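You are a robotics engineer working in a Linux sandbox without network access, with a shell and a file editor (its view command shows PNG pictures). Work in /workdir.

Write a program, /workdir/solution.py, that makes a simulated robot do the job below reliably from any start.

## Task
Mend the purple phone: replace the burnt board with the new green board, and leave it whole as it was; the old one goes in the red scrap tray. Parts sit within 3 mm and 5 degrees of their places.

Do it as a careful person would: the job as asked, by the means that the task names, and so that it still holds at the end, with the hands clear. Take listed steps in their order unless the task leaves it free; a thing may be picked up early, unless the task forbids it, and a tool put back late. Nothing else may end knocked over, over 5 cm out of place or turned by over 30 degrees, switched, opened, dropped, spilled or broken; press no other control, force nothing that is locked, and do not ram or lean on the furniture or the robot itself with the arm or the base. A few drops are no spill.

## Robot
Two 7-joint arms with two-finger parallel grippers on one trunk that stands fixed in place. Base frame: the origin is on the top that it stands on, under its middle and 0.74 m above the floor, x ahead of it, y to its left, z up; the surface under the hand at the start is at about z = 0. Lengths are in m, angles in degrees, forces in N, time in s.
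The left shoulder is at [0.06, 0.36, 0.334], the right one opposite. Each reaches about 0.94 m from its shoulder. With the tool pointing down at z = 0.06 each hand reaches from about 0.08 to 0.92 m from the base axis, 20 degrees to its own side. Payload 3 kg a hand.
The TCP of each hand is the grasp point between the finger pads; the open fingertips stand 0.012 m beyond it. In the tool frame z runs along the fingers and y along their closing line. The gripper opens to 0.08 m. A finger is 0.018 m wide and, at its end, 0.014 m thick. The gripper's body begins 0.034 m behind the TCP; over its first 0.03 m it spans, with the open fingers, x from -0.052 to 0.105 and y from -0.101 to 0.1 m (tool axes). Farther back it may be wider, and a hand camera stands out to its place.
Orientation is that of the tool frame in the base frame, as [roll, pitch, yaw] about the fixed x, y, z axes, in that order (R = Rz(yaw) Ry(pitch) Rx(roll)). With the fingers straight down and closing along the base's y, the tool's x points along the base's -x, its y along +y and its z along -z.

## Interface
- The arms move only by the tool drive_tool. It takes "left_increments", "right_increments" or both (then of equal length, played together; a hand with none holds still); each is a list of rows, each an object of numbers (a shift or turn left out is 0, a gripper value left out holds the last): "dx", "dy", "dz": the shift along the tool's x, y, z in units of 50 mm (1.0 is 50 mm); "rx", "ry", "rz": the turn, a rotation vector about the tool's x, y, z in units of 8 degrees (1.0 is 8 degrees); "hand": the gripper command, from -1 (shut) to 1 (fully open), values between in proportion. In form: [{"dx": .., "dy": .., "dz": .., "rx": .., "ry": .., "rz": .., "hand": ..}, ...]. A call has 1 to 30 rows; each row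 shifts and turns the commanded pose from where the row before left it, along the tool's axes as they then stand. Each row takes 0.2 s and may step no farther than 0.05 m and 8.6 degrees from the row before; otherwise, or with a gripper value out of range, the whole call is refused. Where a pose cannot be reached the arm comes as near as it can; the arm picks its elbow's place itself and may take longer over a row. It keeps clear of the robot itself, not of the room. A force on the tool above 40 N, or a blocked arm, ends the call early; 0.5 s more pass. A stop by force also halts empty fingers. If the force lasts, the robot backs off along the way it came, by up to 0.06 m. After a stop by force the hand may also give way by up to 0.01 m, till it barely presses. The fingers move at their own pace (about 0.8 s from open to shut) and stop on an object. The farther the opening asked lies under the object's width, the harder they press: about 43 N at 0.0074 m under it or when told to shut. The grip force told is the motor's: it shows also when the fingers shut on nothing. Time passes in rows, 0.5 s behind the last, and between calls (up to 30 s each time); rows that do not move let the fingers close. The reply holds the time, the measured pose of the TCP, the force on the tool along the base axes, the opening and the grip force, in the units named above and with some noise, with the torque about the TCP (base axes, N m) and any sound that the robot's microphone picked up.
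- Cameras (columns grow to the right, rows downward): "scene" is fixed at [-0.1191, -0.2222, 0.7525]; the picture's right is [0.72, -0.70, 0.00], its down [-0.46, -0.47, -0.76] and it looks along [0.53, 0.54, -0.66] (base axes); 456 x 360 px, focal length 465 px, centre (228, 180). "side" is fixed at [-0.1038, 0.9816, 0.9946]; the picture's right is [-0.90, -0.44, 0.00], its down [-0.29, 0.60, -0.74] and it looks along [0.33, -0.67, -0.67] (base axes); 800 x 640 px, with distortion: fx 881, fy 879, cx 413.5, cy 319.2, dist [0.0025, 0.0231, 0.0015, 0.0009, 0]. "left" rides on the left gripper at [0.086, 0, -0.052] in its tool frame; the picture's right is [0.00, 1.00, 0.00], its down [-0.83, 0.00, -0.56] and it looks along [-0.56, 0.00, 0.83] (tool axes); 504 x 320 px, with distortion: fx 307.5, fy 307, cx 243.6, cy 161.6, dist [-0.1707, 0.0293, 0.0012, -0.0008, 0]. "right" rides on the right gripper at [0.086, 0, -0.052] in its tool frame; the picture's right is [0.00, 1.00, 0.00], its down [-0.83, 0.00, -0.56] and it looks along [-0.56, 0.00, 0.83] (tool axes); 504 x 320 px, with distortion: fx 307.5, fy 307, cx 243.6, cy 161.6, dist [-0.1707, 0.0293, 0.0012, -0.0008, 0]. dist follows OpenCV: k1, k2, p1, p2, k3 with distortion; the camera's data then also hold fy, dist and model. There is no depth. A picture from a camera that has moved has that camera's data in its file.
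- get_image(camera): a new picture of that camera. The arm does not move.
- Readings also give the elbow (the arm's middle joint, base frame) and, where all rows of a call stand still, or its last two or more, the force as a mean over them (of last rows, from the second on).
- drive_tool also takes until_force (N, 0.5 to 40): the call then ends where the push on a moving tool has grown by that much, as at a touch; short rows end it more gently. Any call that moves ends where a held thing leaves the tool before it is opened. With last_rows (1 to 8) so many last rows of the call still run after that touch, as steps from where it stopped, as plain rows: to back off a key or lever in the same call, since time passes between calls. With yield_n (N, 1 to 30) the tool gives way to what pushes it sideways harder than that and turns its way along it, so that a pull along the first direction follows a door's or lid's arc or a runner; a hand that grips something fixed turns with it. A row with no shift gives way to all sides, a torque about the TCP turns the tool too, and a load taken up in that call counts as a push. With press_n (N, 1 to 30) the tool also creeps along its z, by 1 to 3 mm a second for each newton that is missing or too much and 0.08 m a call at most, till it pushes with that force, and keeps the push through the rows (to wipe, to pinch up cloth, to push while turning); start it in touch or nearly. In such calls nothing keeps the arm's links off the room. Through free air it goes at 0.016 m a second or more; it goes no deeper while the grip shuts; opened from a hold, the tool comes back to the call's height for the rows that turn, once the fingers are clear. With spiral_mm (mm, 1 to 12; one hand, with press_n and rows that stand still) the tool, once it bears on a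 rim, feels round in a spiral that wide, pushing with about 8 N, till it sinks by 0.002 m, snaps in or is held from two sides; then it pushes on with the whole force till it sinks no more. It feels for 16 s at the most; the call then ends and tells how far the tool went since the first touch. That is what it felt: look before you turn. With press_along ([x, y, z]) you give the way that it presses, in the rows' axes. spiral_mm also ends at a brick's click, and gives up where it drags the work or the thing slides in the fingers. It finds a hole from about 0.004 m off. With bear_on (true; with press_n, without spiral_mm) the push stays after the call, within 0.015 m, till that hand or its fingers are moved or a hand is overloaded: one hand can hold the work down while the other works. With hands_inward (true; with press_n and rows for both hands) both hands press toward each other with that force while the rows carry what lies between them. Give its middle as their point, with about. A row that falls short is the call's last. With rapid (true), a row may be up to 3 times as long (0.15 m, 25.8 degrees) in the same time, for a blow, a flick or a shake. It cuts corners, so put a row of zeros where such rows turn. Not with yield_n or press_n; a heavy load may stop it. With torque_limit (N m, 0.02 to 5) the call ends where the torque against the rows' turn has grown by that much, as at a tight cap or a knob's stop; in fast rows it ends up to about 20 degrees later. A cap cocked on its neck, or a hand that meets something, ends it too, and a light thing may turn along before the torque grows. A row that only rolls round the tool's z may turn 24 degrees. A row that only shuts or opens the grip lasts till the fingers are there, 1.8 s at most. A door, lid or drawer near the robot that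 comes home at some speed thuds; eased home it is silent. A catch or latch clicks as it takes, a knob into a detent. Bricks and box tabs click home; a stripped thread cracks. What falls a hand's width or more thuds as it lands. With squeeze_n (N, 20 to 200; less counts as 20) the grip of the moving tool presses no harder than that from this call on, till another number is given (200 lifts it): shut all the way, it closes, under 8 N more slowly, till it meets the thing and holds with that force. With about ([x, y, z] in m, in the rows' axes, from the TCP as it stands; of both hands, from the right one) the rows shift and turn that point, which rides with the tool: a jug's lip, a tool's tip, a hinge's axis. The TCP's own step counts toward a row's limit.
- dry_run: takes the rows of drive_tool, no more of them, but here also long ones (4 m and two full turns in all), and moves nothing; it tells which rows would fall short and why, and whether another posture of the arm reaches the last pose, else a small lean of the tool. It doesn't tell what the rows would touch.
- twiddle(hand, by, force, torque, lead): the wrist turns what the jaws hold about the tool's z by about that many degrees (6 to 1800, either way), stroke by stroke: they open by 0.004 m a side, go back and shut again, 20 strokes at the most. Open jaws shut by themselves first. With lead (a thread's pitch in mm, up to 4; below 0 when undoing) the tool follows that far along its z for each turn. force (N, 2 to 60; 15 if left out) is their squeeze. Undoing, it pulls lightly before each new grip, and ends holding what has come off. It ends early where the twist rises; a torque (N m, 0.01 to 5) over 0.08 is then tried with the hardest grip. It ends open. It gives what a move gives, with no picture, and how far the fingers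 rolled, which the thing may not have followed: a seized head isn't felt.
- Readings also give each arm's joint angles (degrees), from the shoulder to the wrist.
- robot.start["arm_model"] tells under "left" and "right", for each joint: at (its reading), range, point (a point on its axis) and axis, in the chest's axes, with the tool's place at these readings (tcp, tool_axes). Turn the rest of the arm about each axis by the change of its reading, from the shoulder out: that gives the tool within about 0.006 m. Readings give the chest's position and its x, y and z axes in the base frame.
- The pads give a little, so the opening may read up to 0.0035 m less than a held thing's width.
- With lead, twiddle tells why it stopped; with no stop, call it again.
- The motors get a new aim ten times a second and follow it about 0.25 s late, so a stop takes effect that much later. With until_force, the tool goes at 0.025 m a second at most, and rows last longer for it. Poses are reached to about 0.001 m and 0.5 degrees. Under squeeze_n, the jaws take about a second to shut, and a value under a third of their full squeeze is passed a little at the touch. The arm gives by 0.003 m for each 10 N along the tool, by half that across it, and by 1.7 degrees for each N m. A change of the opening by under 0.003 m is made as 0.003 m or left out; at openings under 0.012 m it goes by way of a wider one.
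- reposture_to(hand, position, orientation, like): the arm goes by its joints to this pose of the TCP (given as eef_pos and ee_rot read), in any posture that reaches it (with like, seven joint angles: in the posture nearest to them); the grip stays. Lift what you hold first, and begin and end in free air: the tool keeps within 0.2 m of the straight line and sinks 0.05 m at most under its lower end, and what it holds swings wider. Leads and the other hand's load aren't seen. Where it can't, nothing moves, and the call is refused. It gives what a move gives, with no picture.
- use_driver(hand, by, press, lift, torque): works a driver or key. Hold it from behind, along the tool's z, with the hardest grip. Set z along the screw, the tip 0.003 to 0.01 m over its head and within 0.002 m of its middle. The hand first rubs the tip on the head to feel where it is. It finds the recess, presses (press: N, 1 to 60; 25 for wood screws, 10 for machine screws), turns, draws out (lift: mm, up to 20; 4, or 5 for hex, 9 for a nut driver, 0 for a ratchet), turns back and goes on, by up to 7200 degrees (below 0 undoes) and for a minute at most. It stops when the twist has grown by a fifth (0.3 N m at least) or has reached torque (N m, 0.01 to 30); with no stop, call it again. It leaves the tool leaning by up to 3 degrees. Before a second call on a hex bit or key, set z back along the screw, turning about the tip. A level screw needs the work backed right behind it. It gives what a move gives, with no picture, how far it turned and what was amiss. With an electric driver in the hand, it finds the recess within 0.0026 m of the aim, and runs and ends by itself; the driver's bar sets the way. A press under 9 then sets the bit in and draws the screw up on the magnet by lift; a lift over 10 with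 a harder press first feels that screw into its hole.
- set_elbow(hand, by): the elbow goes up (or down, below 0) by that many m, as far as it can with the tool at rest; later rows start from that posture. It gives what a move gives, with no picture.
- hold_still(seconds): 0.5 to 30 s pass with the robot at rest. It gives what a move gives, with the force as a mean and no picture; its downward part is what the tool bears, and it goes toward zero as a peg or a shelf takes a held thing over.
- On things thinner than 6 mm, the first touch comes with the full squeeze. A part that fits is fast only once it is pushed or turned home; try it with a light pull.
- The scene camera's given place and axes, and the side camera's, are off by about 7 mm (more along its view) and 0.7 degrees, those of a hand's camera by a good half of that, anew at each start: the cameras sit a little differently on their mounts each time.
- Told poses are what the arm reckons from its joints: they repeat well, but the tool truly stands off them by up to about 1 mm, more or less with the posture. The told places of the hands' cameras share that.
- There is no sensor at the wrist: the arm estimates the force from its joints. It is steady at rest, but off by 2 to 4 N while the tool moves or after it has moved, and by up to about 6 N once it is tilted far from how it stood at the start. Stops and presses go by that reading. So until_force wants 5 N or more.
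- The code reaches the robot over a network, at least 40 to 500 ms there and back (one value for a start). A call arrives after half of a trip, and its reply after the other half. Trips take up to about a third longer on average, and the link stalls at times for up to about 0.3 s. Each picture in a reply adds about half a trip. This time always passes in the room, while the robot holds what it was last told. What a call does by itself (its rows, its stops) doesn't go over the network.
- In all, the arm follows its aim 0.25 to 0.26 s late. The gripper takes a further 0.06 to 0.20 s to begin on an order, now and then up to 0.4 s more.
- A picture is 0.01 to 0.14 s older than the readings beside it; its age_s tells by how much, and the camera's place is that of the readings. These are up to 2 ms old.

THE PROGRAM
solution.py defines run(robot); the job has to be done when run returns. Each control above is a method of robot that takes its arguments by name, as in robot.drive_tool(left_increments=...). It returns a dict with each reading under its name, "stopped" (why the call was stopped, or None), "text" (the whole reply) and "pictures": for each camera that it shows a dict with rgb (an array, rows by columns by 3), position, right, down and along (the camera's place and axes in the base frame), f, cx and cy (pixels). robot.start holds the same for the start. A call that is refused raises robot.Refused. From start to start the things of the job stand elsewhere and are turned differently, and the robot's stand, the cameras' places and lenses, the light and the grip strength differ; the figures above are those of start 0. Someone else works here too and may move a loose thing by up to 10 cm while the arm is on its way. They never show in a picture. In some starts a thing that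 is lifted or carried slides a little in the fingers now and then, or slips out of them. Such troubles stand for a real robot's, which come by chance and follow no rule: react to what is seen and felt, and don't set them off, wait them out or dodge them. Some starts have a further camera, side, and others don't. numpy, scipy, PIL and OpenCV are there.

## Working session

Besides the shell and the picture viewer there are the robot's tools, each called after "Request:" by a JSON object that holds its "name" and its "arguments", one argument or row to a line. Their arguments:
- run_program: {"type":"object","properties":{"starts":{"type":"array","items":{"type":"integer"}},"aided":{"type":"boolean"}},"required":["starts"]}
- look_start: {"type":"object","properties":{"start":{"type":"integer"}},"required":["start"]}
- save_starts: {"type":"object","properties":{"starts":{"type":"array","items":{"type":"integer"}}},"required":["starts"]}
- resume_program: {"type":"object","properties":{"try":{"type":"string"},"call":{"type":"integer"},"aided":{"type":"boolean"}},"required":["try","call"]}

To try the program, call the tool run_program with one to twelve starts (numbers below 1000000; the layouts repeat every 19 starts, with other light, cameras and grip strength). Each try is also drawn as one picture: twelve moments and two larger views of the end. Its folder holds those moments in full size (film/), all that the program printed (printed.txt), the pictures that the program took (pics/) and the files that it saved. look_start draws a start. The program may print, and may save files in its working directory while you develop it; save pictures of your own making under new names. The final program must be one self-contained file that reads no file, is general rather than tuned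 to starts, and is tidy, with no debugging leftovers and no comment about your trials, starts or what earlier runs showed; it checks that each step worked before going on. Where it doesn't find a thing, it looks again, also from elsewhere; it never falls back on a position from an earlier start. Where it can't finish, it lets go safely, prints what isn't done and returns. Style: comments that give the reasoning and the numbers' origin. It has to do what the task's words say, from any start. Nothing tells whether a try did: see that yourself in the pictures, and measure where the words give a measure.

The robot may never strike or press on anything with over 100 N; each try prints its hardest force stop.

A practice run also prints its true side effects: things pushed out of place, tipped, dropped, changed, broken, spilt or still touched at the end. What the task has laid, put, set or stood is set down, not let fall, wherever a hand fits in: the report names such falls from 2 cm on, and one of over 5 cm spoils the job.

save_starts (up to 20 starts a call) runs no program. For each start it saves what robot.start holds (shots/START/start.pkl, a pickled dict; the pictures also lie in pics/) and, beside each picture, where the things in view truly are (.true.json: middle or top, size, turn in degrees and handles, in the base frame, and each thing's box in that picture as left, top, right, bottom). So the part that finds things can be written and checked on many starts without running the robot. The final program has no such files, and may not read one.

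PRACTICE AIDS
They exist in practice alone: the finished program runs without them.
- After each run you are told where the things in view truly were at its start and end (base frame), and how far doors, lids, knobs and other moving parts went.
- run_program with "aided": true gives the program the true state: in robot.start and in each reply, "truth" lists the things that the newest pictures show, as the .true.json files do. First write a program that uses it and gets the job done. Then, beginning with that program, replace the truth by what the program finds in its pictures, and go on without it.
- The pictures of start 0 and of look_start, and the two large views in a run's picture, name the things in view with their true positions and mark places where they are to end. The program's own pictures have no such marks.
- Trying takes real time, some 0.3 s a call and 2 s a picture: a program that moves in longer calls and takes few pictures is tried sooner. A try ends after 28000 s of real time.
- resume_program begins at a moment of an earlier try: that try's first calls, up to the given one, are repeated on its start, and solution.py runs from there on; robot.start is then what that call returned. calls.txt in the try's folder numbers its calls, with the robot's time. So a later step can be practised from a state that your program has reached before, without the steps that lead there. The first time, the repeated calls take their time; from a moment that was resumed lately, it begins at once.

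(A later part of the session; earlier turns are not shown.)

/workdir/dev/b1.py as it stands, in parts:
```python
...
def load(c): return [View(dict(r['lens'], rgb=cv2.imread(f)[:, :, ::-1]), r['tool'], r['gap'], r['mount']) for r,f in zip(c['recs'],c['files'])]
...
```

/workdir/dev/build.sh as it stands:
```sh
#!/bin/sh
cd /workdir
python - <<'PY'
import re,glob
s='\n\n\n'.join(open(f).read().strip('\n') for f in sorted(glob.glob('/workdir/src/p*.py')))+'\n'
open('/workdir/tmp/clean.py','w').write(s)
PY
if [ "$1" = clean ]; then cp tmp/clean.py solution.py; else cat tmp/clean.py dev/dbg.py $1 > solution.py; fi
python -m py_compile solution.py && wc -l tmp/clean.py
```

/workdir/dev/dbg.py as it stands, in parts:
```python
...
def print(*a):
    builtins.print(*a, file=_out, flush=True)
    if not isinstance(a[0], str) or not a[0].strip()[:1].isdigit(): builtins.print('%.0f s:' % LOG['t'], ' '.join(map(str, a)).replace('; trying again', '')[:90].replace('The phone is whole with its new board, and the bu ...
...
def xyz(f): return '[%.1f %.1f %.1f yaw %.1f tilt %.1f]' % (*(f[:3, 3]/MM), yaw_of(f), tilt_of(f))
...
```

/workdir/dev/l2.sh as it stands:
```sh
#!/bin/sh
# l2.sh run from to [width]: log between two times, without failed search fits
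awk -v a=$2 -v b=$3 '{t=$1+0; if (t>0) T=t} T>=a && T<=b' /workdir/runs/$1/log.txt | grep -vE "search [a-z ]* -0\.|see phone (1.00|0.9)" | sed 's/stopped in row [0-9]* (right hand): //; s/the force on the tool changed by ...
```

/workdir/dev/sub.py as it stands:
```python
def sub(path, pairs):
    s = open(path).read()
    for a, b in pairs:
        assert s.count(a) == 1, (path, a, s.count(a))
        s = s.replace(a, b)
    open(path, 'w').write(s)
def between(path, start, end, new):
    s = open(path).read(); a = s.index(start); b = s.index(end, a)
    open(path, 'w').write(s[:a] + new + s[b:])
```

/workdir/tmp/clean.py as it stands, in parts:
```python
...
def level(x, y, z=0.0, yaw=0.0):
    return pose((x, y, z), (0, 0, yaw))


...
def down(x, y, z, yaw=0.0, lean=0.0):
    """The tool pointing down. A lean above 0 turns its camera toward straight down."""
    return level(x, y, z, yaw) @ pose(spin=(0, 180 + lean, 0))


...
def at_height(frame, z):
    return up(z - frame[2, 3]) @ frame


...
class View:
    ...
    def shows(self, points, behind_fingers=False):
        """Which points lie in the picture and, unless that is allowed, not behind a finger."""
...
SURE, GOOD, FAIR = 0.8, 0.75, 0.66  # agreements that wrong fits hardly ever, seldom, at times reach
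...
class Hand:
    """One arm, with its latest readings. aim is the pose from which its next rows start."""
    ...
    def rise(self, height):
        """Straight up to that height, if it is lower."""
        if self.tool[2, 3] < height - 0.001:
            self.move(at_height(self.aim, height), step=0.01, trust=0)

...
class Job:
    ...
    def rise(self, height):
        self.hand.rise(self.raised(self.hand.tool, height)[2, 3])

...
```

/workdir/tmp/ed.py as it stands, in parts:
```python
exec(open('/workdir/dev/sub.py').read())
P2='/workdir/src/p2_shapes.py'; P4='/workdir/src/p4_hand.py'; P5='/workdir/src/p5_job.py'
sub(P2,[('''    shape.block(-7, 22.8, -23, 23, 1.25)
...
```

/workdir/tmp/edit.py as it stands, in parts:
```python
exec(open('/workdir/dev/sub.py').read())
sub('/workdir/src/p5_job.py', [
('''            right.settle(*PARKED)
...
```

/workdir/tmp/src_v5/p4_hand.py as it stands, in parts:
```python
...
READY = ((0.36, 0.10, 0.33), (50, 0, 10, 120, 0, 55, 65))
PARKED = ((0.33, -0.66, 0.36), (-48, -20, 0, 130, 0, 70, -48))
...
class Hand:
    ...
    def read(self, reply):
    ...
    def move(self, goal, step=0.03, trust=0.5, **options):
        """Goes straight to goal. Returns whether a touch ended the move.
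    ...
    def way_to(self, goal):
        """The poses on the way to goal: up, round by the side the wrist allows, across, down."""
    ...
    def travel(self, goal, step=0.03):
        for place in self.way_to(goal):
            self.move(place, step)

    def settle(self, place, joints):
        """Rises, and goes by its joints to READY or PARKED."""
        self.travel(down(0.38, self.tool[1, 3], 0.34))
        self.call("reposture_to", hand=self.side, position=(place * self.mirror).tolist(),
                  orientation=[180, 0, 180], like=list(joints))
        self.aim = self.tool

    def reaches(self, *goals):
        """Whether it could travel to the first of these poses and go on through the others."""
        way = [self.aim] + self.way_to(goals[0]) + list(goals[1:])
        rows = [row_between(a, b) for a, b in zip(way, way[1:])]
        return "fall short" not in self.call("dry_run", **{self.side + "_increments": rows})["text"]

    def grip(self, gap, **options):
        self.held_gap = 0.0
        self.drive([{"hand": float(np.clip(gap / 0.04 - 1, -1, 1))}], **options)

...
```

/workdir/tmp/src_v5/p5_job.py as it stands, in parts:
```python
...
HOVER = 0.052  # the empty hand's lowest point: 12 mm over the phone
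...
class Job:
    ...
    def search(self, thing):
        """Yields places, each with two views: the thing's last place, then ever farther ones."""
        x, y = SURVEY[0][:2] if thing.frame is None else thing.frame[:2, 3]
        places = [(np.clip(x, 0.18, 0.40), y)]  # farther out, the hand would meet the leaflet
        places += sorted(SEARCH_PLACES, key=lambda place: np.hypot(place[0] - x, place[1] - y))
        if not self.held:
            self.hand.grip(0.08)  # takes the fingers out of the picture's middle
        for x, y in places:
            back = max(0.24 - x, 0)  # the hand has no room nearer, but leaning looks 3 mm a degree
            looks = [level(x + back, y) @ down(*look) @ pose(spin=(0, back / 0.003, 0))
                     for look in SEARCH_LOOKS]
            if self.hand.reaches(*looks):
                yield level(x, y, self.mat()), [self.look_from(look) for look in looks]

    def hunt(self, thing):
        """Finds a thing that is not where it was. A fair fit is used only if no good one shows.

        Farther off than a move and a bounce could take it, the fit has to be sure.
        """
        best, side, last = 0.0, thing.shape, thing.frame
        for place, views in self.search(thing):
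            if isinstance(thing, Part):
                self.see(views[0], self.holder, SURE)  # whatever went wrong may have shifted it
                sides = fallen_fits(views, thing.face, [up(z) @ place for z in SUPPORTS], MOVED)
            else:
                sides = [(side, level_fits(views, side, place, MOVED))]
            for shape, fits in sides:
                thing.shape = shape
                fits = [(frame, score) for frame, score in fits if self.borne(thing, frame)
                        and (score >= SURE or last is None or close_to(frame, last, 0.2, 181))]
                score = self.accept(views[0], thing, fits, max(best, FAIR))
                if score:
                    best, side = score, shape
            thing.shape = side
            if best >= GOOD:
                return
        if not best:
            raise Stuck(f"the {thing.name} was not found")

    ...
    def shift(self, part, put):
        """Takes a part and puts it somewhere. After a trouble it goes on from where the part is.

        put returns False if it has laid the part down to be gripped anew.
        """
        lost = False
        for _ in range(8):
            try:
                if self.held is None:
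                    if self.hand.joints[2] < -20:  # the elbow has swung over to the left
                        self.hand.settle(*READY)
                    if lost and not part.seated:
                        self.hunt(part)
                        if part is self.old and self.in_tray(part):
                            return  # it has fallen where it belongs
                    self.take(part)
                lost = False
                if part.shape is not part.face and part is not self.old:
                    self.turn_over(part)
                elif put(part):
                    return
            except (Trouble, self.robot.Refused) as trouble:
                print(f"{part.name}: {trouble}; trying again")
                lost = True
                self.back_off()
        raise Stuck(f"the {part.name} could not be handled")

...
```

Request:
{"name": "run_program", "arguments": {
  "starts": [421,429,434,423,425,431],
  "aided": true
}}

```text
start 421: the program ran to its end; ended at 310 s after 202 calls; force stops 2, the hardest at 40 N; side effects: none; picture: runs/056_start421/film.png
truly, at the start (base frame, m): new green board middle [0.234, 0.17, 0.016], turned -102.0 degrees; purple back cover middle [0.325, 0.05, 0.035], turned -90.0 degrees; scrap top [0.38, 0.205, 0.004], turned -90.0 degrees; leaflet middle [0.564, 0.005, 0.133], turned -97.0 degrees; red scrap tray middle [0.38, 0.205, 0.01], turned -90.0 degrees; clamped phone middle [0.329, 0.05, 0.019], turned -90.0 degrees; port board rest middle [0.232, 0.171, 0.007], turned -102.0 degrees
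truly, at the end (base frame, m): new green board middle [0.234, 0.17, 0.016], turned -102.0 degrees; white speaker bar middle [0.281, 0.05, 0.035], turned -90.0 degrees; silver battery pack middle [0.332, 0.028, 0.037], turned -90.0 degrees; black aerial cover middle [0.315, -0.07, 0.004], turned -90.0 degrees; purple back cover middle [0.374, -0.165, 0.005], turned -90.0 degrees; burnt board middle [0.281, 0.05, 0.034], turned -90.0 degrees; scrap top [0.38, 0.205, 0.004], turned -90.0 degrees; clamped phone middle [0.329, 0.05, 0.019], turned -90.0 degrees; leaflet middle [0.564, 0.005, 0.133], turned -97.0 degrees; port board rest middle [0.232, 0.171, 0.007], turned -102.0 degrees; red scrap tray middle [0.38, 0.205, 0.01], turned -90.0 degrees; green battery cell middle [0.362, -0.355, 0.013], turned -90.0 degrees; green battery cell middle [0.324, -0.355, 0.013], turned -90.0 degrees; green battery cell middle [0.286, -0.355, 0.013], turned -90.0 degrees; white cell rest middle [0.305, -0.355, 0.003], turned -90.0 degrees; green battery cell middle [0.248, -0.355, 0.013], turned -90.0 degrees
50 s: back cover: dropped [([20, -96, 5], 3.0, 0)]
96 s: LIMIT ['approach', 'drag']
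96 s: back cover: stopped in row 2 (right hand): the force on the tool passed its limit at 40 N 
148 s: LIMIT ['approach', 'drag']
148 s: back cover: stopped in row 2 (right hand): the force on the tool passed its limit at 40 N 
222 s: aerial: dropped [([-33, -67, 11], 4.0, 17)]
302 s: battery: dropped [([6, -22, 37], 0.0, 4)]
305 s: Stopped: the battery was not found. Not done: take off the battery; take off the speaker;

start 429: the program ran to its end; ended at 1165 s after 642 calls; force stops 0; side effects: none; picture: runs/056_start429/film.png
truly, at the start (base frame, m): new green board middle [0.245, 0.229, 0.016], turned -94.0 degrees; purple back cover middle [0.325, 0.05, 0.035], turned -90.0 degrees; scrap top [0.371, 0.175, 0.004], turned -170.0 degrees; leaflet middle [0.57, -0.023, 0.133], turned -97.0 degrees; clamped phone middle [0.329, 0.05, 0.019], turned -90.0 degrees; red scrap tray middle [0.371, 0.175, 0.01], turned -170.0 degrees
truly, at the end (base frame, m): new green board middle [0.28, 0.049, 0.034], turned -90.0 degrees; purple back cover middle [0.324, 0.049, 0.035], turned -90.0 degrees; burnt board middle [0.373, 0.176, 0.007], turned -170.0 degrees; scrap top [0.371, 0.175, 0.004], turned -170.0 degrees; clamped phone middle [0.328, 0.049, 0.019], turned -90.0 degrees; red scrap tray middle [0.371, 0.175, 0.01], turned -170.0 degrees; leaflet middle [0.57, -0.023, 0.133], turned -97.0 degrees; port board rest middle [0.242, 0.229, 0.007], turned -94.0 degrees; green battery cell middle [0.324, -0.355, 0.013], turned -90.0 degrees; green battery cell middle [0.362, -0.355, 0.013], turned -90.0 degrees; green battery cell middle [0.286, -0.355, 0.013], turned -90.0 degrees; white cell rest middle [0.305, -0.355, 0.003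], turned -90.0 degrees
58 s: back cover: dropped [([9, -77, 14], 1.0, 19)]
143 s: aerial: dropped [([-52, -34, 30], -5.0, 25)]
230 s: battery: dropped [([-6, 0, 37], 1.0, 0)]
315 s: speaker: dropped [([-49, -81, 10], 9.0, 19)]
398 s: burnt board: dropped [([-11, 69, 13], -3.0, 27)]
497 s: new board: dropped [([-69, 129, 5], -2.0, 4)]
555 s: new board: it has to be gripped anew
629 s: speaker: dropped [([-35, -12, 35], -3.0, 177)]
829 s: battery: dropped [([20, -56, 18], 7.0, 0)]
885 s: battery: it has to be gripped anew
958 s: aerial: dropped [([-33, -51, 18], 0.0, 35)]
1013 s: aerial: it has to be gripped anew
1081 s: back cover: dropped [([51, -182, 5], -1.0, 0)]
1160 s: OK

start 434: the program ran to its end; ended at 893 s after 587 calls; force stops 1, the hardest at 40 N; side effects: none; picture: runs/056_start434/film.png
truly, at the start (base frame, m): new green board middle [0.166, 0.218, 0.016], turned -89.0 degrees; purple back cover middle [0.275, 0.1, 0.035], turned -90.0 degrees; scrap top [0.33, 0.255, 0.004], turned -90.0 degrees; leaflet middle [0.569, 0.176, 0.133], turned -91.0 degrees; clamped phone middle [0.279, 0.1, 0.019], turned -90.0 degrees; red scrap tray middle [0.33, 0.255, 0.01], turned -90.0 degrees; port board rest middle [0.164, 0.218, 0.007], turned -89.0 degrees; green battery cell middle [0.312, -0.305, 0.013], turned -90.0 degrees
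truly, at the end (base frame, m): new green board middle [0.231, 0.099, 0.034], turned -89.0 degrees; purple back cover middle [0.275, 0.099, 0.035], turned -90.0 degrees; burnt board middle [0.331, 0.255, 0.007], turned -90.0 degrees; scrap top [0.33, 0.256, 0.004], turned -90.0 degrees; clamped phone middle [0.279, 0.099, 0.019], turned -90.0 degrees; port board rest middle [0.164, 0.218, 0.007], turned -89.0 degrees; red scrap tray middle [0.33, 0.256, 0.01], turned -90.0 degrees; leaflet middle [0.569, 0.176, 0.133], turned -91.0 degrees; green battery cell middle [0.274, -0.305, 0.013], turned -90.0 degrees; green battery cell middle [0.236, -0.305, 0.013], turned -90.0 degrees; green battery cell middle [0.312, -0.305, 0.013], turned -90.0 degrees; white cell rest middle [0.255, -0.305, 0.003], turned -90.0 degrees; green battery cell middle [0.198, -0.305, 0.013], turned -90.0 degrees
48 s: back cover: dropped [([53, -103, 5], 5.0, 0)]
97 s: LIMIT ['approach', 'drag']
97 s: back cover: stopped in row 2 (right hand): the force on the tool passed its limit at 40 N 
171 s: aerial: dropped [([-35, -32, 30], -1.0, 27)]
248 s: battery: dropped [([44, -57, 18], 2.0, 0)]
320 s: speaker: dropped [([-65, -73, 12], -1.0, 24)]
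401 s: burnt board: dropped [([-24, 39, 29], 3.0, 30)]
476 s: new board: it has to be gripped anew
480 s: new board: dropped [([24, -40, 29], -4.0, 29)]
564 s: speaker: dropped [([-51, -38, 30], 9.0, 32)]
639 s: battery: dropped [([-9, -22, 38], 0.0, 3)]
717 s: aerial: dropped [([-2, -85, 4], -58.0, 0)]
766 s: aerial: it has to be gripped anew
823 s: back cover: dropped [([56, -109, 5], 0.0, 0)]
889 s: OK

start 423: the program ran to its end; ended at 1410 s after 818 calls; force stops 1, the hardest at 40 N; side effects: none; picture: runs/056_start423/film.png
truly, at the start (base frame, m): new green board middle [0.271, 0.258, 0.016], turned -74.0 degrees; purple back cover middle [0.325, 0.05, 0.035], turned -90.0 degrees; scrap top [0.38, 0.205, 0.004], turned -90.0 degrees; leaflet middle [0.595, 0.101, 0.133], turned -82.0 degrees; clamped phone middle [0.329, 0.05, 0.019], turned -90.0 degrees; red scrap tray middle [0.38, 0.205, 0.01], turned -90.0 degrees; green battery cell middle [0.362, -0.355, 0.013], turned -90.0 degrees; port board rest middle [0.269, 0.257, 0.007], turned -74.0 degrees; green battery cell middle [0.324, -0.355, 0.013], turned -90.0 degrees; white cell rest middle [0.305, -0.355, 0.003], turned -90.0 degrees; green battery cell middle [0.286, -0.355, 0.013], turned -90.0 degrees
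truly, at the end (base frame, m): new green board middle [0.281, 0.049, 0.034], turned -89.0 degrees; purple back cover middle [0.325, 0.05, 0.035], turned -90.0 degrees; burnt board middle [0.378, 0.206, 0.007], turned -90.0 degrees; scrap top [0.38, 0.205, 0.004], turned -90.0 degrees; clamped phone middle [0.329, 0.05, 0.019], turned -90.0 degrees; red scrap tray middle [0.38, 0.205, 0.01], turned -90.0 degrees; leaflet middle [0.595, 0.101, 0.133], turned -82.0 degrees; port board rest middle [0.269, 0.257, 0.007], turned -74.0 degrees; green battery cell middle [0.324, -0.355, 0.013], turned -90.0 degrees; green battery cell middle [0.362, -0.355, 0.013], turned -90.0 degrees; green battery cell middle [0.286, -0.355, 0.013], turned -90.0 degrees; white cell rest middle [0.305, -0.355, 0.003], turned -90.0 degrees
54 s: back cover: dropped [([27, -96, 5], 0.0, 0)]
106 s: LIMIT ['approach', 'drag']
106 s: back cover: stopped in row 2 (right hand): the force on the tool passed its limit at 40 N 
184 s: aerial: dropped [([-26, -64, 11], -3.0, 17)]
268 s: battery: dropped [([30, -70, 13], 0.0, 29)]
350 s: speaker: dropped [([-38, -48, 24], 16.0, 154)]
528 s: burnt board: dropped [([-9, 77, 12], 16.0, 23)]
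618 s: new board: dropped [([-47, 87, 3], 52.0, 0)]
678 s: new board: it has to be gripped anew
741 s: speaker: dropped [([-33, -20, 36], 178.0, 177)]
897 s: battery: dropped [([36, -71, 13], 0.0, 27)]
950 s: battery: it left the fingers
1000 s: battery: the fingers did not get round it
1054 s: battery: it has to be gripped anew
1084 s: battery: it has to be gripped anew
1085 s: battery: it left the fingers
1198 s: aerial: dropped [([-24, -74, 11], 11.0, 17)]
1249 s: aerial: it has to be gripped anew
1317 s: back cover: dropped [([52, -184, 5], 0.0, 0)]
1405 s: OK

start 425: the program ran to its end; ended at 4360 s after 1292 calls; force stops 0; side effects: none; picture: runs/056_start425/film.png
truly, at the start (base frame, m): new green board middle [0.231, 0.19, 0.016], turned -52.0 degrees; purple back cover middle [0.325, 0.05, 0.035], turned -90.0 degrees; scrap top [0.38, 0.205, 0.004], turned -90.0 degrees; leaflet middle [0.571, -0.005, 0.133], turned -84.0 degrees; clamped phone middle [0.329, 0.05, 0.019], turned -90.0 degrees; red scrap tray middle [0.38, 0.205, 0.01], turned -90.0 degrees; green battery cell middle [0.362, -0.355, 0.013], turned -90.0 degrees; green battery cell middle [0.324, -0.355, 0.013], turned -90.0 degrees; white cell rest middle [0.305, -0.355, 0.003], turned -90.0 degrees; green battery cell middle [0.286, -0.355, 0.013], turned -90.0 degrees
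truly, at the end (base frame, m): new green board middle [0.281, 0.05, 0.034], turned -90.0 degrees; purple back cover middle [0.325, 0.05, 0.035], turned -90.0 degrees; burnt board middle [0.395, 0.213, 0.007], turned -85.0 degrees; scrap top [0.394, 0.214, 0.004], turned -85.0 degrees; clamped phone middle [0.329, 0.05, 0.019], turned -90.0 degrees; port board rest middle [0.229, 0.188, 0.007], turned -52.0 degrees; red scrap tray middle [0.394, 0.214, 0.01], turned -85.0 degrees; leaflet middle [0.571, -0.005, 0.133], turned -84.0 degrees; green battery cell middle [0.324, -0.355, 0.013], turned -90.0 degrees; green battery cell middle [0.362, -0.355, 0.013], turned -90.0 degrees; green battery cell middle [0.286, -0.355, 0.013], turned -90.0 degrees
49 s: back cover: dropped [([1, -47, 30], 3.0, 32)]
120 s: aerial: dropped [([-42, -64, 12], -5.0, 17)]
197 s: battery: dropped [([25, -55, 19], 0.0, 0)]
273 s: speaker: dropped [([-33, -55, 18], -10.0, 178)]
427 s: burnt board: dropped [([3, 105, 15], 8.0, 55)]
1163 s: burnt board: it does not stay where it was seen
2298 s: burnt board: it does not stay where it was seen
3295 s: burnt board: it does not stay where it was seen
3942 s: new board: dropped [([-67, 72, 14], 8.0, 24)]
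3992 s: new board: it has to be gripped anew
4049 s: speaker: dropped [([-56, -118, 3], 180.0, 0)]
4125 s: battery: dropped [([24, -52, 19], 0.0, 0)]
4172 s: battery: it has to be gripped anew
4230 s: aerial: dropped [([-48, -6, 38], 1.0, 8)]
4299 s: back cover: dropped [([45, -165, 6], 0.0, 0)]
4356 s: OK

start 431: the program ran to its end; ended at 933 s after 581 calls; force stops 0; side effects: none; picture: runs/056_start431/film.png
truly, at the start (base frame, m): new green board middle [0.209, 0.169, 0.016], turned -110.0 degrees; purple back cover middle [0.325, 0.05, 0.035], turned -90.0 degrees; scrap top [0.38, 0.205, 0.004], turned -90.0 degrees; leaflet middle [0.579, -0.024, 0.133], turned -92.0 degrees; red scrap tray middle [0.38, 0.205, 0.01], turned -90.0 degrees; clamped phone middle [0.329, 0.05, 0.019], turned -90.0 degrees
truly, at the end (base frame, m): new green board middle [0.279, 0.047, 0.034], turned -89.0 degrees; white speaker bar middle [0.28, 0.047, 0.035], turned -89.0 degrees; silver battery pack middle [0.317, 0.048, 0.035], turned -89.0 degrees; black aerial cover middle [0.321, -0.08, 0.004], turned -90.0 degrees; purple back cover middle [0.385, -0.165, 0.005], turned -90.0 degrees; burnt board middle [0.383, 0.207, 0.007], turned -94.0 degrees; scrap top [0.385, 0.207, 0.004], turned -90.0 degrees; clamped phone middle [0.327, 0.048, 0.019], turned -89.0 degrees; leaflet middle [0.579, -0.024, 0.133], turned -92.0 degrees; port board rest middle [0.207, 0.169, 0.007], turned -110.0 degrees; green battery cell middle [0.324, -0.355, 0.013], turned -90.0 degrees; green battery cell middle [0.362, -0.355, 0.013], turned -90.0 degrees; white cell rest middle [0.305, -0.355, 0.003], turned -90.0 degrees; red scrap tray middle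 [0.385, 0.207, 0.01], turned -90.0 degrees
63 s: back cover: dropped [([25, -85, 12], 4.0, 15)]
138 s: aerial: dropped [([-41, -39, 30], 0.0, 27)]
218 s: battery: dropped [([27, -57, 18], 0.0, 0)]
300 s: speaker: dropped [([-55, -115, 2], 0.0, 0)]
377 s: burnt board: dropped [([-32, 81, 8], -20.0, 152)]
466 s: new board: dropped [([-110, 83, 3], -35.0, 180)]
644 s: speaker: dropped [([-47, -57, 17], 1.0, 0)]
695 s: speaker: it has to be gripped anew
754 s: battery: dropped [([36, -87, 3], 0.0, 0)]
806 s: battery: it has to be gripped anew
870 s: aerial: dropped [([-21, -71, 11], 1.0, 17)]
923 s: aerial: it has to be gripped anew
925 s: aerial: it left the fingers
928 s: Stopped: the aerial was not found. Not done: put in the aerial; put in the back cover.
```

```bash
cd /workdir; dev/l2.sh 056_start421 300 310 260 | head -7; echo; dev/l2.sh 056_start431 920 930 260 | head -9; echo; dev/l2.sh 056_start421 84 100 200; python - <<'EOF'
import pickle, numpy as np
np.set_printoptions(precision=1,suppress=True,linewidth=200)
for run,a,b in (('056_start421',88,98),('056_start421',299,310),('056_start431',921,930)):
    print(run)
    for t,c,who,tool,j,n,st in pickle.load(open('runs/%s/q.pkl'%run,'rb')):
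        if a<t<b: print(round(t,1),c[:5],who[-2:],tool[:3,3]*1000,np.array(j),n,(st or '')[:40])
EOF
```

```text
 300.5 #36 take see battery 0.95 [319.8 50.4 44.0 yaw -0.1 tilt 0.2] T ([0.319, 0.05, 0.047], 0.0, 0)
 300.5 gap 42.9 hold [ 0.5 -0. 2.2 -0.1 -14.7 0.1] F [-0.4 -0.4 -0.9]
 300.5 LAY_ASIDE battery
 301.8 DROP battery [([6, -22, 37], 0.0, 4)]
battery: dropped [([6, -22, 37], 0.0, 4)]; trying again
 303.8 HUNT battery
 304.8 dry: right hand would fall short: row 2, 3 (row 2: joint 5, 6 at its end (1 is at the shoulder); short by 0.037 m and 34.0 degrees; another posture of the arm reaches the last pose)

 920.0 #112 see aerial 0.90 [304.3 -21.0 8.4 yaw 0.6 tilt 16.6] T ([0.303, -0.023, 0.011], 1.0, 17)
 923.2 #113 take see aerial 0.99 [304.3 -19.0 44.1 yaw 1.0 tilt 17.3] T ([0.303, -0.023, 0.047], 1.0, 17)
 923.2 gap 21.3 hold [ 0.2 0.7 3.7 -0.2 0.2 89.9] F [-0.3 1.6 -2.5]
 923.2 INSERT aerial
aerial: it has to be gripped anew
 923.2 LAY_ASIDE aerial
 924.9 stop: the held thing left the tool; the commanded pose is now the [315.0 -74.1 62.0 yaw 90.0 tilt 0.1] F [-1.4 0.8 1. ] gap 0.0011
aerial: it left the fingers; trying again
 926.8 HUNT aerial

 84.8 #13 see back cover 1.00 [347.3 -46.0 0.2 yaw 3.0 tilt 0.0] T ([0.346, -0.046, 0.005], 3.0, 0)
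 84.8 grasp [ 0. 0. 22.6] turn -3 rel tilt 0 tool [347.3 -46.0 22.8 yaw -0.0 tilt 0.0] room 0 bite 0.0
 84.8 DRAG back cover 
 92.3 stop: touch [347.6 -45.7 22.8 yaw 0.0 tilt 0.1] F [ 1. -0.2 0.8] gap 0.0
LIMIT ['approach', 'drag']
 95.8 stop: the force on the tool passed its limit at 40 N (the reading [347.6 -51.5 22.7 yaw 0.0 tilt 0.0] F [0.9 0.5 0.4] gap 0.0
back cover: the force on the tool passed its limit at 40 N (the readings are from after the stop); the commanded pose is now the measured one; trying again
 98.5 HUNT back cover
056_start421
88.7 drive ['drag', 'lower'] [347.1 -46.   31. ] [ 39.6  20.7   5.7 148.9 -11.   10.8  55.6] 2 
92.3 drive ['drag', 'lower'] [347.6 -45.7  22.8] [ 40.2  22.3   4.9 148.4 -11.4   9.7  56. ] 21 stopped in row 15 (right hand): the forc
93.6 drive ['approach', 'drag'] [347.3 -47.3  22.4] [ 40.2  22.2   4.8 148.8 -11.5   9.3  55.9] 3 
94.6 drive ['approach', 'drag'] [347.3 -48.6  22.8] [ 40.1  22.1   4.8 149.  -11.5   8.9  55.8] 2 
95.8 drive ['approach', 'drag'] [347.6 -51.5  22.7] [ 39.8  22.    4.8 149.2 -11.5   9.1  55.5] 2 stopped in row 2 (right hand): the force
96.8 drive ['back_off'] [347.3 -51.1  22.7] [ 39.8  22.    4.8 149.2 -11.5   9.1  55.6] 1 
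056_start421
299.7 drive ['take', 'pull'] [315.7  50.3  57.1] [ 61.2  37.8   9.3 110.7 141.2 -32.4 -78.4] 11 
300.5 drive ['rise', 'rise'] [315.9  50.1  59.1] [ 61.1  37.6   9.5 110.7 141.3 -32.5 -78.6] 1 
301.8 drive ['lay_aside', 'carry'] [345.5  -0.9  59. ] [ 56.4  33.3   8.2 118.7 138.6 -27.5 -80.2] 3 
303.0 drive ['back_off'] [346.   -1.3  58.7] [ 56.3  33.4   8.2 118.6 138.6 -27.6 -80.2] 1 
303.8 drive ['rise', 'rise'] [346.   -1.5  67.6] [ 55.3  32.3   9.2 118.8 139.1 -28.5 -81. ] 1 
304.8 drive ['hunt', 'search'] [346.   -1.5  67.5] [ 55.3  32.3   9.2 118.8 139.1 -28.5 -81. ] 1 
307.2 drive [] [346.   -1.5  67.5] [ 55.3  32.3   9.2 118.8 139.1 -28.5 -81. ] 1 
309.6 drive ['rise'] [345.8  -2.5 141.5] [  68.1   23.7   -9.2  116.9  163.4  -32.9 -106.7] 14 
056_start431
921.7 drive ['take'] [304.  -25.7  24.7] [  40.9   25.9   20.3  139.3  114.4   -1.6 -147. ] 1 
923.2 drive ['take'] [303.2 -25.2  60.8] [   8.4   29.4   54.   143.2   99.   -15.7 -136.7] 4 
924.9 drive ['carry', 'carry'] [315.  -74.1  62. ] [  16.    34.    42.   129.   135.4  -32.4 -177.5] 3 stopped in row 3 (right hand): the held 
926.0 drive ['back_off'] [315.1 -74.2  62. ] [  16.    34.    42.   128.9  135.4  -32.4 -177.4] 1 
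926.8 drive ['rise', 'rise'] [314.9 -74.2  64.7] [  15.6   33.8   42.5  129.   135.7  -32.7 -177.7] 1 
928.5 drive ['hunt', 'search'] [314.9 -74.2  64.5] [  15.6   33.8   42.4  129.   135.7  -32.7 -177.7] 1 
```

```bash
cd /workdir; cat > tmp/e.py <<'EOF'
exec(open('/workdir/dev/sub.py').read())
sub('src/p4_hand.py',[
("""        \"\"\"Rises, and goes by its joints to READY or PARKED.\"\"\"
        self.travel(down(0.38, self.tool[1, 3], 0.34))
""","""        \"\"\"Rises as well as its posture allows, and goes by its joints to READY or PARKED.\"\"\"
        for goal in self.way_to(down(0.38, self.tool[1, 3], 0.34)):
            self.move(goal, trust=0)
            self.aim = self.tool
"""),
("""    def reaches(self, *goals):
""","""    def untangle(self):
        \"\"\"Starts afresh if the elbow has swung over or the wrist has flipped; both cost reach.\"\"\"
        if self.joints[2] < -20 or abs(self.joints[4]) > 90:
            self.settle(*READY)

    def reaches(self, *goals):
"""),
])
sub('src/p5_job.py',[
("""                if self.held is None:
                    if self.hand.joints[2] < -20:  # the elbow has swung over to the left
                        self.hand.settle(*READY)
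""","""                self.hand.untangle()
                if self.held is None:
"""),
("""        if not self.held:
            self.hand.grip(0.08)  # takes""","""        self.hand.untangle()
        if not self.held:
            self.hand.grip(0.08)  # takes"""),
("""        \"\"\"Finds a thing that is not where it was. A fair fit is used only if no good one shows.

        Farther off than a move and a bounce could take it, the fit has to be sure.
""","""        \"\"\"Finds a thing that is not where it was.

        A fair fit is used only if no good one shows from the five nearest places. Farther off than
        a move and a bounce could take the thing, the fit has to be sure.
"""),
("""        for place, views in self.search(thing):
""","""        for count, (place, views) in enumerate(self.search(thing), 1):
"""),
("""            if best >= GOOD:
                return
""","""            if best >= GOOD or (best and count >= 5):
                return
"""),
])
EOF
python tmp/e.py; grep -n "" runs/056_start421/calls.txt | sed -n '62,84p' | cut -c1-110; python - <<'EOF'
import pickle, numpy as np, glob
# how often is the wrist flipped / near its singularity in plain runs?
for f in sorted(glob.glob('/workdir/runs/05[236]*/q.pkl')):
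    Q=pickle.load(open(f,'rb')); J=np.array([q[4] for q in Q[8:]])
    print(f.split('/')[-2][4:].replace('start',''),'j5 %.0f j6 %.0f'%(np.abs(J[:,4]).max(),J[:,5].min()),end=' | ')
EOF
```

```text
62:62 96.8 s drive_tool
63:63 98.5 s drive_tool
64:64 100.1 s drive_tool
65:65 100.2 s dry_run
66:66 101.2 s drive_tool
67:67 102.6 s drive_tool
68:68 102.7 s get_image
69:69 104.0 s drive_tool
70:70 104.0 s get_image
71:71 131.3 s dry_run
72:72 132.1 s drive_tool
73:73 133.1 s drive_tool
74:74 134.1 s drive_tool
75:75 134.2 s get_image
76:76 134.6 s dry_run
77:77 136.0 s drive_tool
78:78 137.9 s drive_tool
79:79 141.6 s drive_tool
80:80 142.8 s drive_tool
81:81 143.9 s drive_tool
82:82 144.9 s drive_tool
83:83 145.9 s drive_tool
84:84 146.9 s drive_tool
400 j5 18 j6 0 | 401 j5 37 j6 8 | 402 j5 19 j6 -1 | 403 j5 21 j6 1 | 404 j5 18 j6 0 | 405 j5 18 j6 1 | 406 j5 26 j6 1 | 407 j5 20 j6 1 | 408 j5 18 j6 0 | 409 j5 17 j6 0 | 410 j5 32 j6 29 | 411 j5 20 j6 0 | 401 j5 27 j6 9 | 402 j5 23 j6 -5 | 410 j5 43 j6 0 | 412 j5 18 j6 1 | 413 j5 18 j6 0 | 414 j5 46 j6 5 | 415 j5 48 j6 2 | 416 j5 18 j6 1 | 417 j5 18 j6 1 | 418 j5 16 j6 5 | 419 j5 20 j6 1 | 420 j5 26 j6 2 | 421 j5 163 j6 -33 | 423 j5 117 j6 -24 | 425 j5 115 j6 -12 | 429 j5 137 j6 -18 | 431 j5 163 j6 -33 | 434 j5 48 j6 -34 | 
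```

```bash
cd /workdir; grep -n "" runs/056_start421/calls.txt | sed -n '55,59p'; cat > dev/dragtest.py <<'EOF'

def run(robot):
    h = Hand(robot, 'right')
    builtins.print(xyz(h.tool), h.gap)
    for k in range(5):
        if k == 0: rest = h.force
        try:
            h.move(level(0, -0.005, 0) @ h.aim, step=0.0008, trust=0, press_n=4)
        except Trouble as t: builtins.print(str(t)[:80])
        builtins.print(xyz(h.tool), h.force - rest)
        h.aim = at_height(h.aim, h.tool[2, 3] - 0.0012)
    h.aim = h.tool; h.rise(0.1)
EOF
dev/build.sh dev/dragtest.py
```

```text
55:55 85.3 s dry_run
56:56 86.7 s drive_tool
57:57 88.7 s drive_tool
58:58 92.3 s drive_tool
59:59 93.6 s drive_tool
1565 tmp/clean.py
```

Request:
{"name": "resume_program", "arguments": {
  "try": "056_start421",
  "call": 58,
  "aided": true
}}

```text
start 421: the program ran to its end; ended at 105 s after 6 calls; force stops 0; side effects: none; picture: runs/057_start421/film.png
truly, at the start (base frame, m): new green board middle [0.234, 0.17, 0.016], turned -102.0 degrees; purple back cover middle [0.325, 0.05, 0.035], turned -90.0 degrees; scrap top [0.38, 0.205, 0.004], turned -90.0 degrees; leaflet middle [0.564, 0.005, 0.133], turned -97.0 degrees; red scrap tray middle [0.38, 0.205, 0.01], turned -90.0 degrees; clamped phone middle [0.329, 0.05, 0.019], turned -90.0 degrees; port board rest middle [0.232, 0.171, 0.007], turned -102.0 degrees
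truly, at the end (base frame, m): new green board middle [0.234, 0.17, 0.016], turned -102.0 degrees; silver battery pack middle [0.319, 0.05, 0.035], turned -90.0 degrees; black aerial cover middle [0.276, 0.05, 0.035], turned -90.0 degrees; purple back cover middle [0.348, -0.063, 0.005], turned -87.0 degrees; burnt board middle [0.281, 0.05, 0.034], turned -90.0 degrees; scrap top [0.38, 0.205, 0.004], turned -90.0 degrees; clamped phone middle [0.329, 0.05, 0.019], turned -90.0 degrees; leaflet middle [0.564, 0.005, 0.133], turned -97.0 degrees; port board rest middle [0.232, 0.171, 0.007], turned -102.0 degrees; red scrap tray middle [0.38, 0.205, 0.01], turned -90.0 degrees; green battery cell middle [0.362, -0.355, 0.013], turned -90.0 degrees; green battery cell middle [0.324, -0.355, 0.013], turned -90.0 degrees; green battery cell middle [0.286, -0.355, 0.013], turned -90.0 degrees; white cell rest middle [0.305, -0.355, 0.003], turned -90.0 degrees; green battery cell middle [0.248, -0.355, 0.013], turned -90.0 degrees
[347.6 -45.5 22.7 yaw 0.0 tilt 0.1] 0.0
[347.2 -50.9 22.5 yaw -0.0 tilt 0.1] [-0.2  0.5  2.3]
[347.0 -55.4 22.8 yaw -0.0 tilt 0.1] [-1.6  0.9  2.3]
[347.7 -60.7 22.3 yaw 0.0 tilt 0.1] [-2.7  0.9  2.5]
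[347.5 -65.8 22.6 yaw -0.0 tilt 0.1] [-1.8  1.   2.3]
[347.1 -70.5 22.5 yaw -0.0 tilt 0.1] [-2.2  1.1  2.2]
```

```bash
cd /workdir; cat > tmp/e.py <<'EOF'
exec(open('/workdir/dev/sub.py').read())
between('src/p5_job.py',"""        rest = hand.force
        for _ in range(8):  # in strokes""","""        self.rise(HOVER)

    def pull""","""        hand.move(level(*way) @ hand.aim, step=0.001, trust=0, press_n=5)  # any harder, it jams
        hand.aim = hand.tool
""")
EOF
python tmp/e.py; grep -n -A13 "def drag" src/p5_job.py; grep -c DRAG runs/056*/log.txt; dev/build.sh dev/drop.py
```

```text
391:    def drag(self, part, touch):
392-        """Slides a part that leaves the fingers no room into the open, under their shut tips."""
393-        hand = self.hand
394-        target = self.tray.frame if self.over_tray(part) else self.free_spot(part, touch[:2, 3])
395-        way = (target - touch)[:2, 3]
396-        way *= min(1, 0.04 / (norm(way) + MM))
397-        hand.grip(0.0)
398-        hand.lower(touch, 0.008)
399-        hand.move(level(*way) @ hand.aim, step=0.001, trust=0, press_n=5)  # any harder, it jams
400-        hand.aim = hand.tool
401-        self.rise(HOVER)
402-
403-    def pull(self, part, catches):
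404-        """Pulls a part out of its catch. While that holds, the arm stays short of its aim.
runs/056_start421/log.txt:2
runs/056_start423/log.txt:1
runs/056_start425/log.txt:1
runs/056_start429/log.txt:0
runs/056_start431/log.txt:0
runs/056_start434/log.txt:1
1563 tmp/clean.py
```

Request:
{"name": "run_program", "arguments": {
  "starts": [421,431,423,434],
  "aided": true
}}

```text
start 421: the program ran to its end; ended at 1375 s after 622 calls; force stops 0; side effects: none; picture: runs/058_start421/film.png
truly, at the start (base frame, m): new green board middle [0.234, 0.17, 0.016], turned -102.0 degrees; purple back cover middle [0.325, 0.05, 0.035], turned -90.0 degrees; scrap top [0.38, 0.205, 0.004], turned -90.0 degrees; leaflet middle [0.564, 0.005, 0.133], turned -97.0 degrees; red scrap tray middle [0.38, 0.205, 0.01], turned -90.0 degrees; clamped phone middle [0.329, 0.05, 0.019], turned -90.0 degrees; port board rest middle [0.232, 0.171, 0.007], turned -102.0 degrees
truly, at the end (base frame, m): new green board middle [0.28, 0.049, 0.034], turned -90.0 degrees; white speaker bar middle [0.281, 0.049, 0.035], turned 90.0 degrees; silver battery pack middle [0.319, 0.049, 0.035], turned -90.0 degrees; black aerial cover middle [0.326, -0.075, 0.011], turned -85.0 degrees; purple back cover middle [0.374, -0.165, 0.005], turned -90.0 degrees; burnt board middle [0.381, 0.206, 0.007], turned -90.0 degrees; scrap top [0.38, 0.206, 0.004], turned -90.0 degrees; port board rest middle [0.232, 0.171, 0.007], turned -102.0 degrees; red scrap tray middle [0.38, 0.206, 0.01], turned -90.0 degrees; clamped phone middle [0.328, 0.049, 0.019], turned -90.0 degrees
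50 s: back cover: dropped [([5, -78, 14], 0.0, 19)]
123 s: aerial: dropped [([-47, -39, 30], 3.0, 27)]
200 s: battery: dropped [([47, -89, 3], 1.0, 0)]
284 s: speaker: dropped [([16, -89, 2], -2.0, 180)]
446 s: burnt board: dropped [([-1, 57, 18], -8.0, 0)]
530 s: new board: dropped [([-46, 83, 11], 42.0, 21)]
672 s: speaker: dropped [([6, -85, 2], 180.0, 0)]
799 s: battery: dropped [([-47, -71, 13], 0.0, 27)]
850 s: battery: it has to be gripped anew
1346 s: Stopped: the aerial was not found. Not done: put in the aerial; put in the back cover.

start 431: the program ran to its end; ended at 1181 s after 718 calls; force stops 0; side effects: none; picture: runs/058_start431/film.png
truly, at the start (base frame, m): new green board middle [0.209, 0.169, 0.016], turned -110.0 degrees; purple back cover middle [0.325, 0.05, 0.035], turned -90.0 degrees; scrap top [0.38, 0.205, 0.004], turned -90.0 degrees; leaflet middle [0.579, -0.024, 0.133], turned -92.0 degrees; red scrap tray middle [0.38, 0.205, 0.01], turned -90.0 degrees; clamped phone middle [0.329, 0.05, 0.019], turned -90.0 degrees
truly, at the end (base frame, m): new green board middle [0.28, 0.047, 0.034], turned -89.0 degrees; purple back cover middle [0.324, 0.048, 0.035], turned -89.0 degrees; burnt board middle [0.38, 0.204, 0.007], turned -90.0 degrees; scrap top [0.38, 0.203, 0.004], turned -90.0 degrees; clamped phone middle [0.328, 0.048, 0.019], turned -89.0 degrees; red scrap tray middle [0.38, 0.203, 0.01], turned -90.0 degrees; port board rest middle [0.206, 0.17, 0.007], turned -111.0 degrees; leaflet middle [0.579, -0.024, 0.133], turned -92.0 degrees; green battery cell middle [0.324, -0.355, 0.013], turned -90.0 degrees; green battery cell middle [0.362, -0.355, 0.013], turned -90.0 degrees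; green battery cell middle [0.286, -0.355, 0.013], turned -90.0 degrees; white cell rest middle [0.305, -0.355, 0.003], turned -90.0 degrees
63 s: back cover: dropped [([8, -71, 16], 1.0, 22)]
142 s: aerial: dropped [([-16, -102, 4], 2.0, 0)]
223 s: battery: dropped [([25, -58, 18], 0.0, 0)]
276 s: battery: it left the fingers
360 s: speaker: dropped [([-59, -75, 11], -6.0, 22)]
461 s: burnt board: dropped [([-36, 19, 37], 2.0, 12)]
539 s: new board: dropped [([-93, 86, 5], -27.0, 7)]
622 s: new board: it has to be gripped anew
684 s: speaker: dropped [([-56, -56, 17], -54.0, 180)]
850 s: battery: dropped [([48, -91, 3], 0.0, 0)]
904 s: battery: it has to be gripped anew
968 s: aerial: dropped [([-39, -71, 11], -38.0, 17)]
1020 s: aerial: it has to be gripped anew
1083 s: back cover: dropped [([19, -84, 13], -2.0, 16)]
1129 s: back cover: it has to be gripped anew
1176 s: OK

start 423: the program ran to its end; ended at 1096 s after 687 calls; force stops 0; side effects: none; picture: runs/058_start423/film.png
truly, at the start (base frame, m): new green board middle [0.271, 0.258, 0.016], turned -74.0 degrees; purple back cover middle [0.325, 0.05, 0.035], turned -90.0 degrees; scrap top [0.38, 0.205, 0.004], turned -90.0 degrees; leaflet middle [0.595, 0.101, 0.133], turned -82.0 degrees; clamped phone middle [0.329, 0.05, 0.019], turned -90.0 degrees; red scrap tray middle [0.38, 0.205, 0.01], turned -90.0 degrees; green battery cell middle [0.362, -0.355, 0.013], turned -90.0 degrees; port board rest middle [0.269, 0.257, 0.007], turned -74.0 degrees; green battery cell middle [0.324, -0.355, 0.013], turned -90.0 degrees; white cell rest middle [0.305, -0.355, 0.003], turned -90.0 degrees; green battery cell middle [0.286, -0.355, 0.013], turned -90.0 degrees
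truly, at the end (base frame, m): new green board middle [0.281, 0.05, 0.034], turned -90.0 degrees; purple back cover middle [0.325, 0.05, 0.035], turned -90.0 degrees; burnt board middle [0.379, 0.206, 0.007], turned -90.0 degrees; scrap top [0.38, 0.206, 0.004], turned -90.0 degrees; clamped phone middle [0.329, 0.05, 0.019], turned -90.0 degrees; red scrap tray middle [0.38, 0.206, 0.01], turned -90.0 degrees; port board rest middle [0.269, 0.257, 0.007], turned -74.0 degrees; leaflet middle [0.595, 0.101, 0.133], turned -82.0 degrees; green battery cell middle [0.324, -0.355, 0.013], turned -90.0 degrees; green battery cell middle [0.362, -0.355, 0.013], turned -90.0 degrees; green battery cell middle [0.286, -0.355, 0.013], turned -90.0 degrees
52 s: back cover: dropped [([3, -76, 15], 0.0, 20)]
131 s: aerial: dropped [([-28, -75, 11], -15.0, 17)]
216 s: battery: dropped [([29, -59, 18], 0.0, 0)]
301 s: speaker: dropped []
455 s: burnt board: dropped [([-45, 93, 3], 9.0, 0)]
539 s: new board: dropped [([-50, 99, 4], 8.0, 0)]
594 s: new board: it has to be gripped anew
652 s: speaker: dropped [([-49, -110, 2], 198.0, 0)]
751 s: battery: dropped [([17, -40, 28], 0.0, 29)]
840 s: aerial: dropped [([-43, -60, 13], -48.0, 21)]
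894 s: aerial: it has to be gripped anew
957 s: back cover: dropped [([39, -142, 5], -6.0, 0)]
1091 s: OK

start 434: the program ran to its end; ended at 1244 s after 492 calls; force stops 5, the hardest at 127 N; side effects: none; picture: runs/058_start434/film.png
truly, at the start (base frame, m): new green board middle [0.166, 0.218, 0.016], turned -89.0 degrees; purple back cover middle [0.275, 0.1, 0.035], turned -90.0 degrees; scrap top [0.33, 0.255, 0.004], turned -90.0 degrees; leaflet middle [0.569, 0.176, 0.133], turned -91.0 degrees; clamped phone middle [0.279, 0.1, 0.019], turned -90.0 degrees; red scrap tray middle [0.33, 0.255, 0.01], turned -90.0 degrees; port board rest middle [0.164, 0.218, 0.007], turned -89.0 degrees; green battery cell middle [0.312, -0.305, 0.013], turned -90.0 degrees
truly, at the end (base frame, m): new green board middle [0.184, 0.151, 0.015], turned -91.0 degrees; white speaker bar middle [0.27, -0.02, 0.002], turned -90.0 degrees; silver battery pack middle [0.39, -0.019, 0.003], turned -90.0 degrees; black aerial cover middle [0.315, -0.019, 0.004], turned -90.0 degrees; purple back cover middle [0.384, -0.114, 0.005], turned -90.0 degrees; burnt board middle [0.33, 0.254, 0.007], turned -90.0 degrees; scrap top [0.33, 0.255, 0.004], turned -90.0 degrees; green battery cell middle [0.312, -0.305, 0.013], turned -90.0 degrees; green battery cell middle [0.274, -0.305, 0.013], turned -90.0 degrees; white cell rest middle [0.255, -0.305, 0.003], turned -90.0 degrees; green battery cell middle [0.236, -0.305, 0.013], turned -90.0 degrees; green battery cell middle [0.198, -0.305, 0.013], turned -90.0 degrees; clamped phone middle [0.277, 0.101, 0.019], turned -90.0 degrees; orange bank lid middle [0.365, -0.47, 0.007], turned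 -90.0 degrees; leaflet middle [0.569, 0.176, 0.133], turned -91.0 degrees; leaflet middle [0.569, -0.48, 0.133], turned -90.0 degrees
48 s: back cover: dropped [([26, -54, 21], 7.0, 36)]
92 s: LIMIT ['approach', 'drag']
92 s: back cover: stopped in row 6 (right hand): the force on the tool passed its limit at 40 N 
132 s: LIMIT ['approach', 'drag']
132 s: back cover: stopped in row 3 (right hand): the force on the tool passed its limit at 127 N
173 s: LIMIT ['approach', 'drag']
173 s: back cover: stopped in row 11 (right hand): the force on the tool passed its limit at 95 N
261 s: LIMIT ['approach', 'drag']
261 s: back cover: stopped in row 4 (right hand): the force on the tool passed its limit at 40 N 
306 s: LIMIT ['approach', 'drag']
306 s: back cover: stopped in row 3 (right hand): the force on the tool passed its limit at 51 N 
427 s: aerial: dropped [([-1, -64, 11], 0.0, 17)]
505 s: battery: dropped [([85, -92, 3], 0.0, 0)]
588 s: speaker: dropped [([-5, -120, 2], 0.0, 0)]
658 s: burnt board: dropped [([-44, 1, 36], -10.0, 2)]
730 s: new board: it has to be gripped anew
732 s: new board: dropped [([-89, 50, 15], -1.0, 65)]
1210 s: Stopped: the new board was not found. Not done: put in the new board; put in the speaker;
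```

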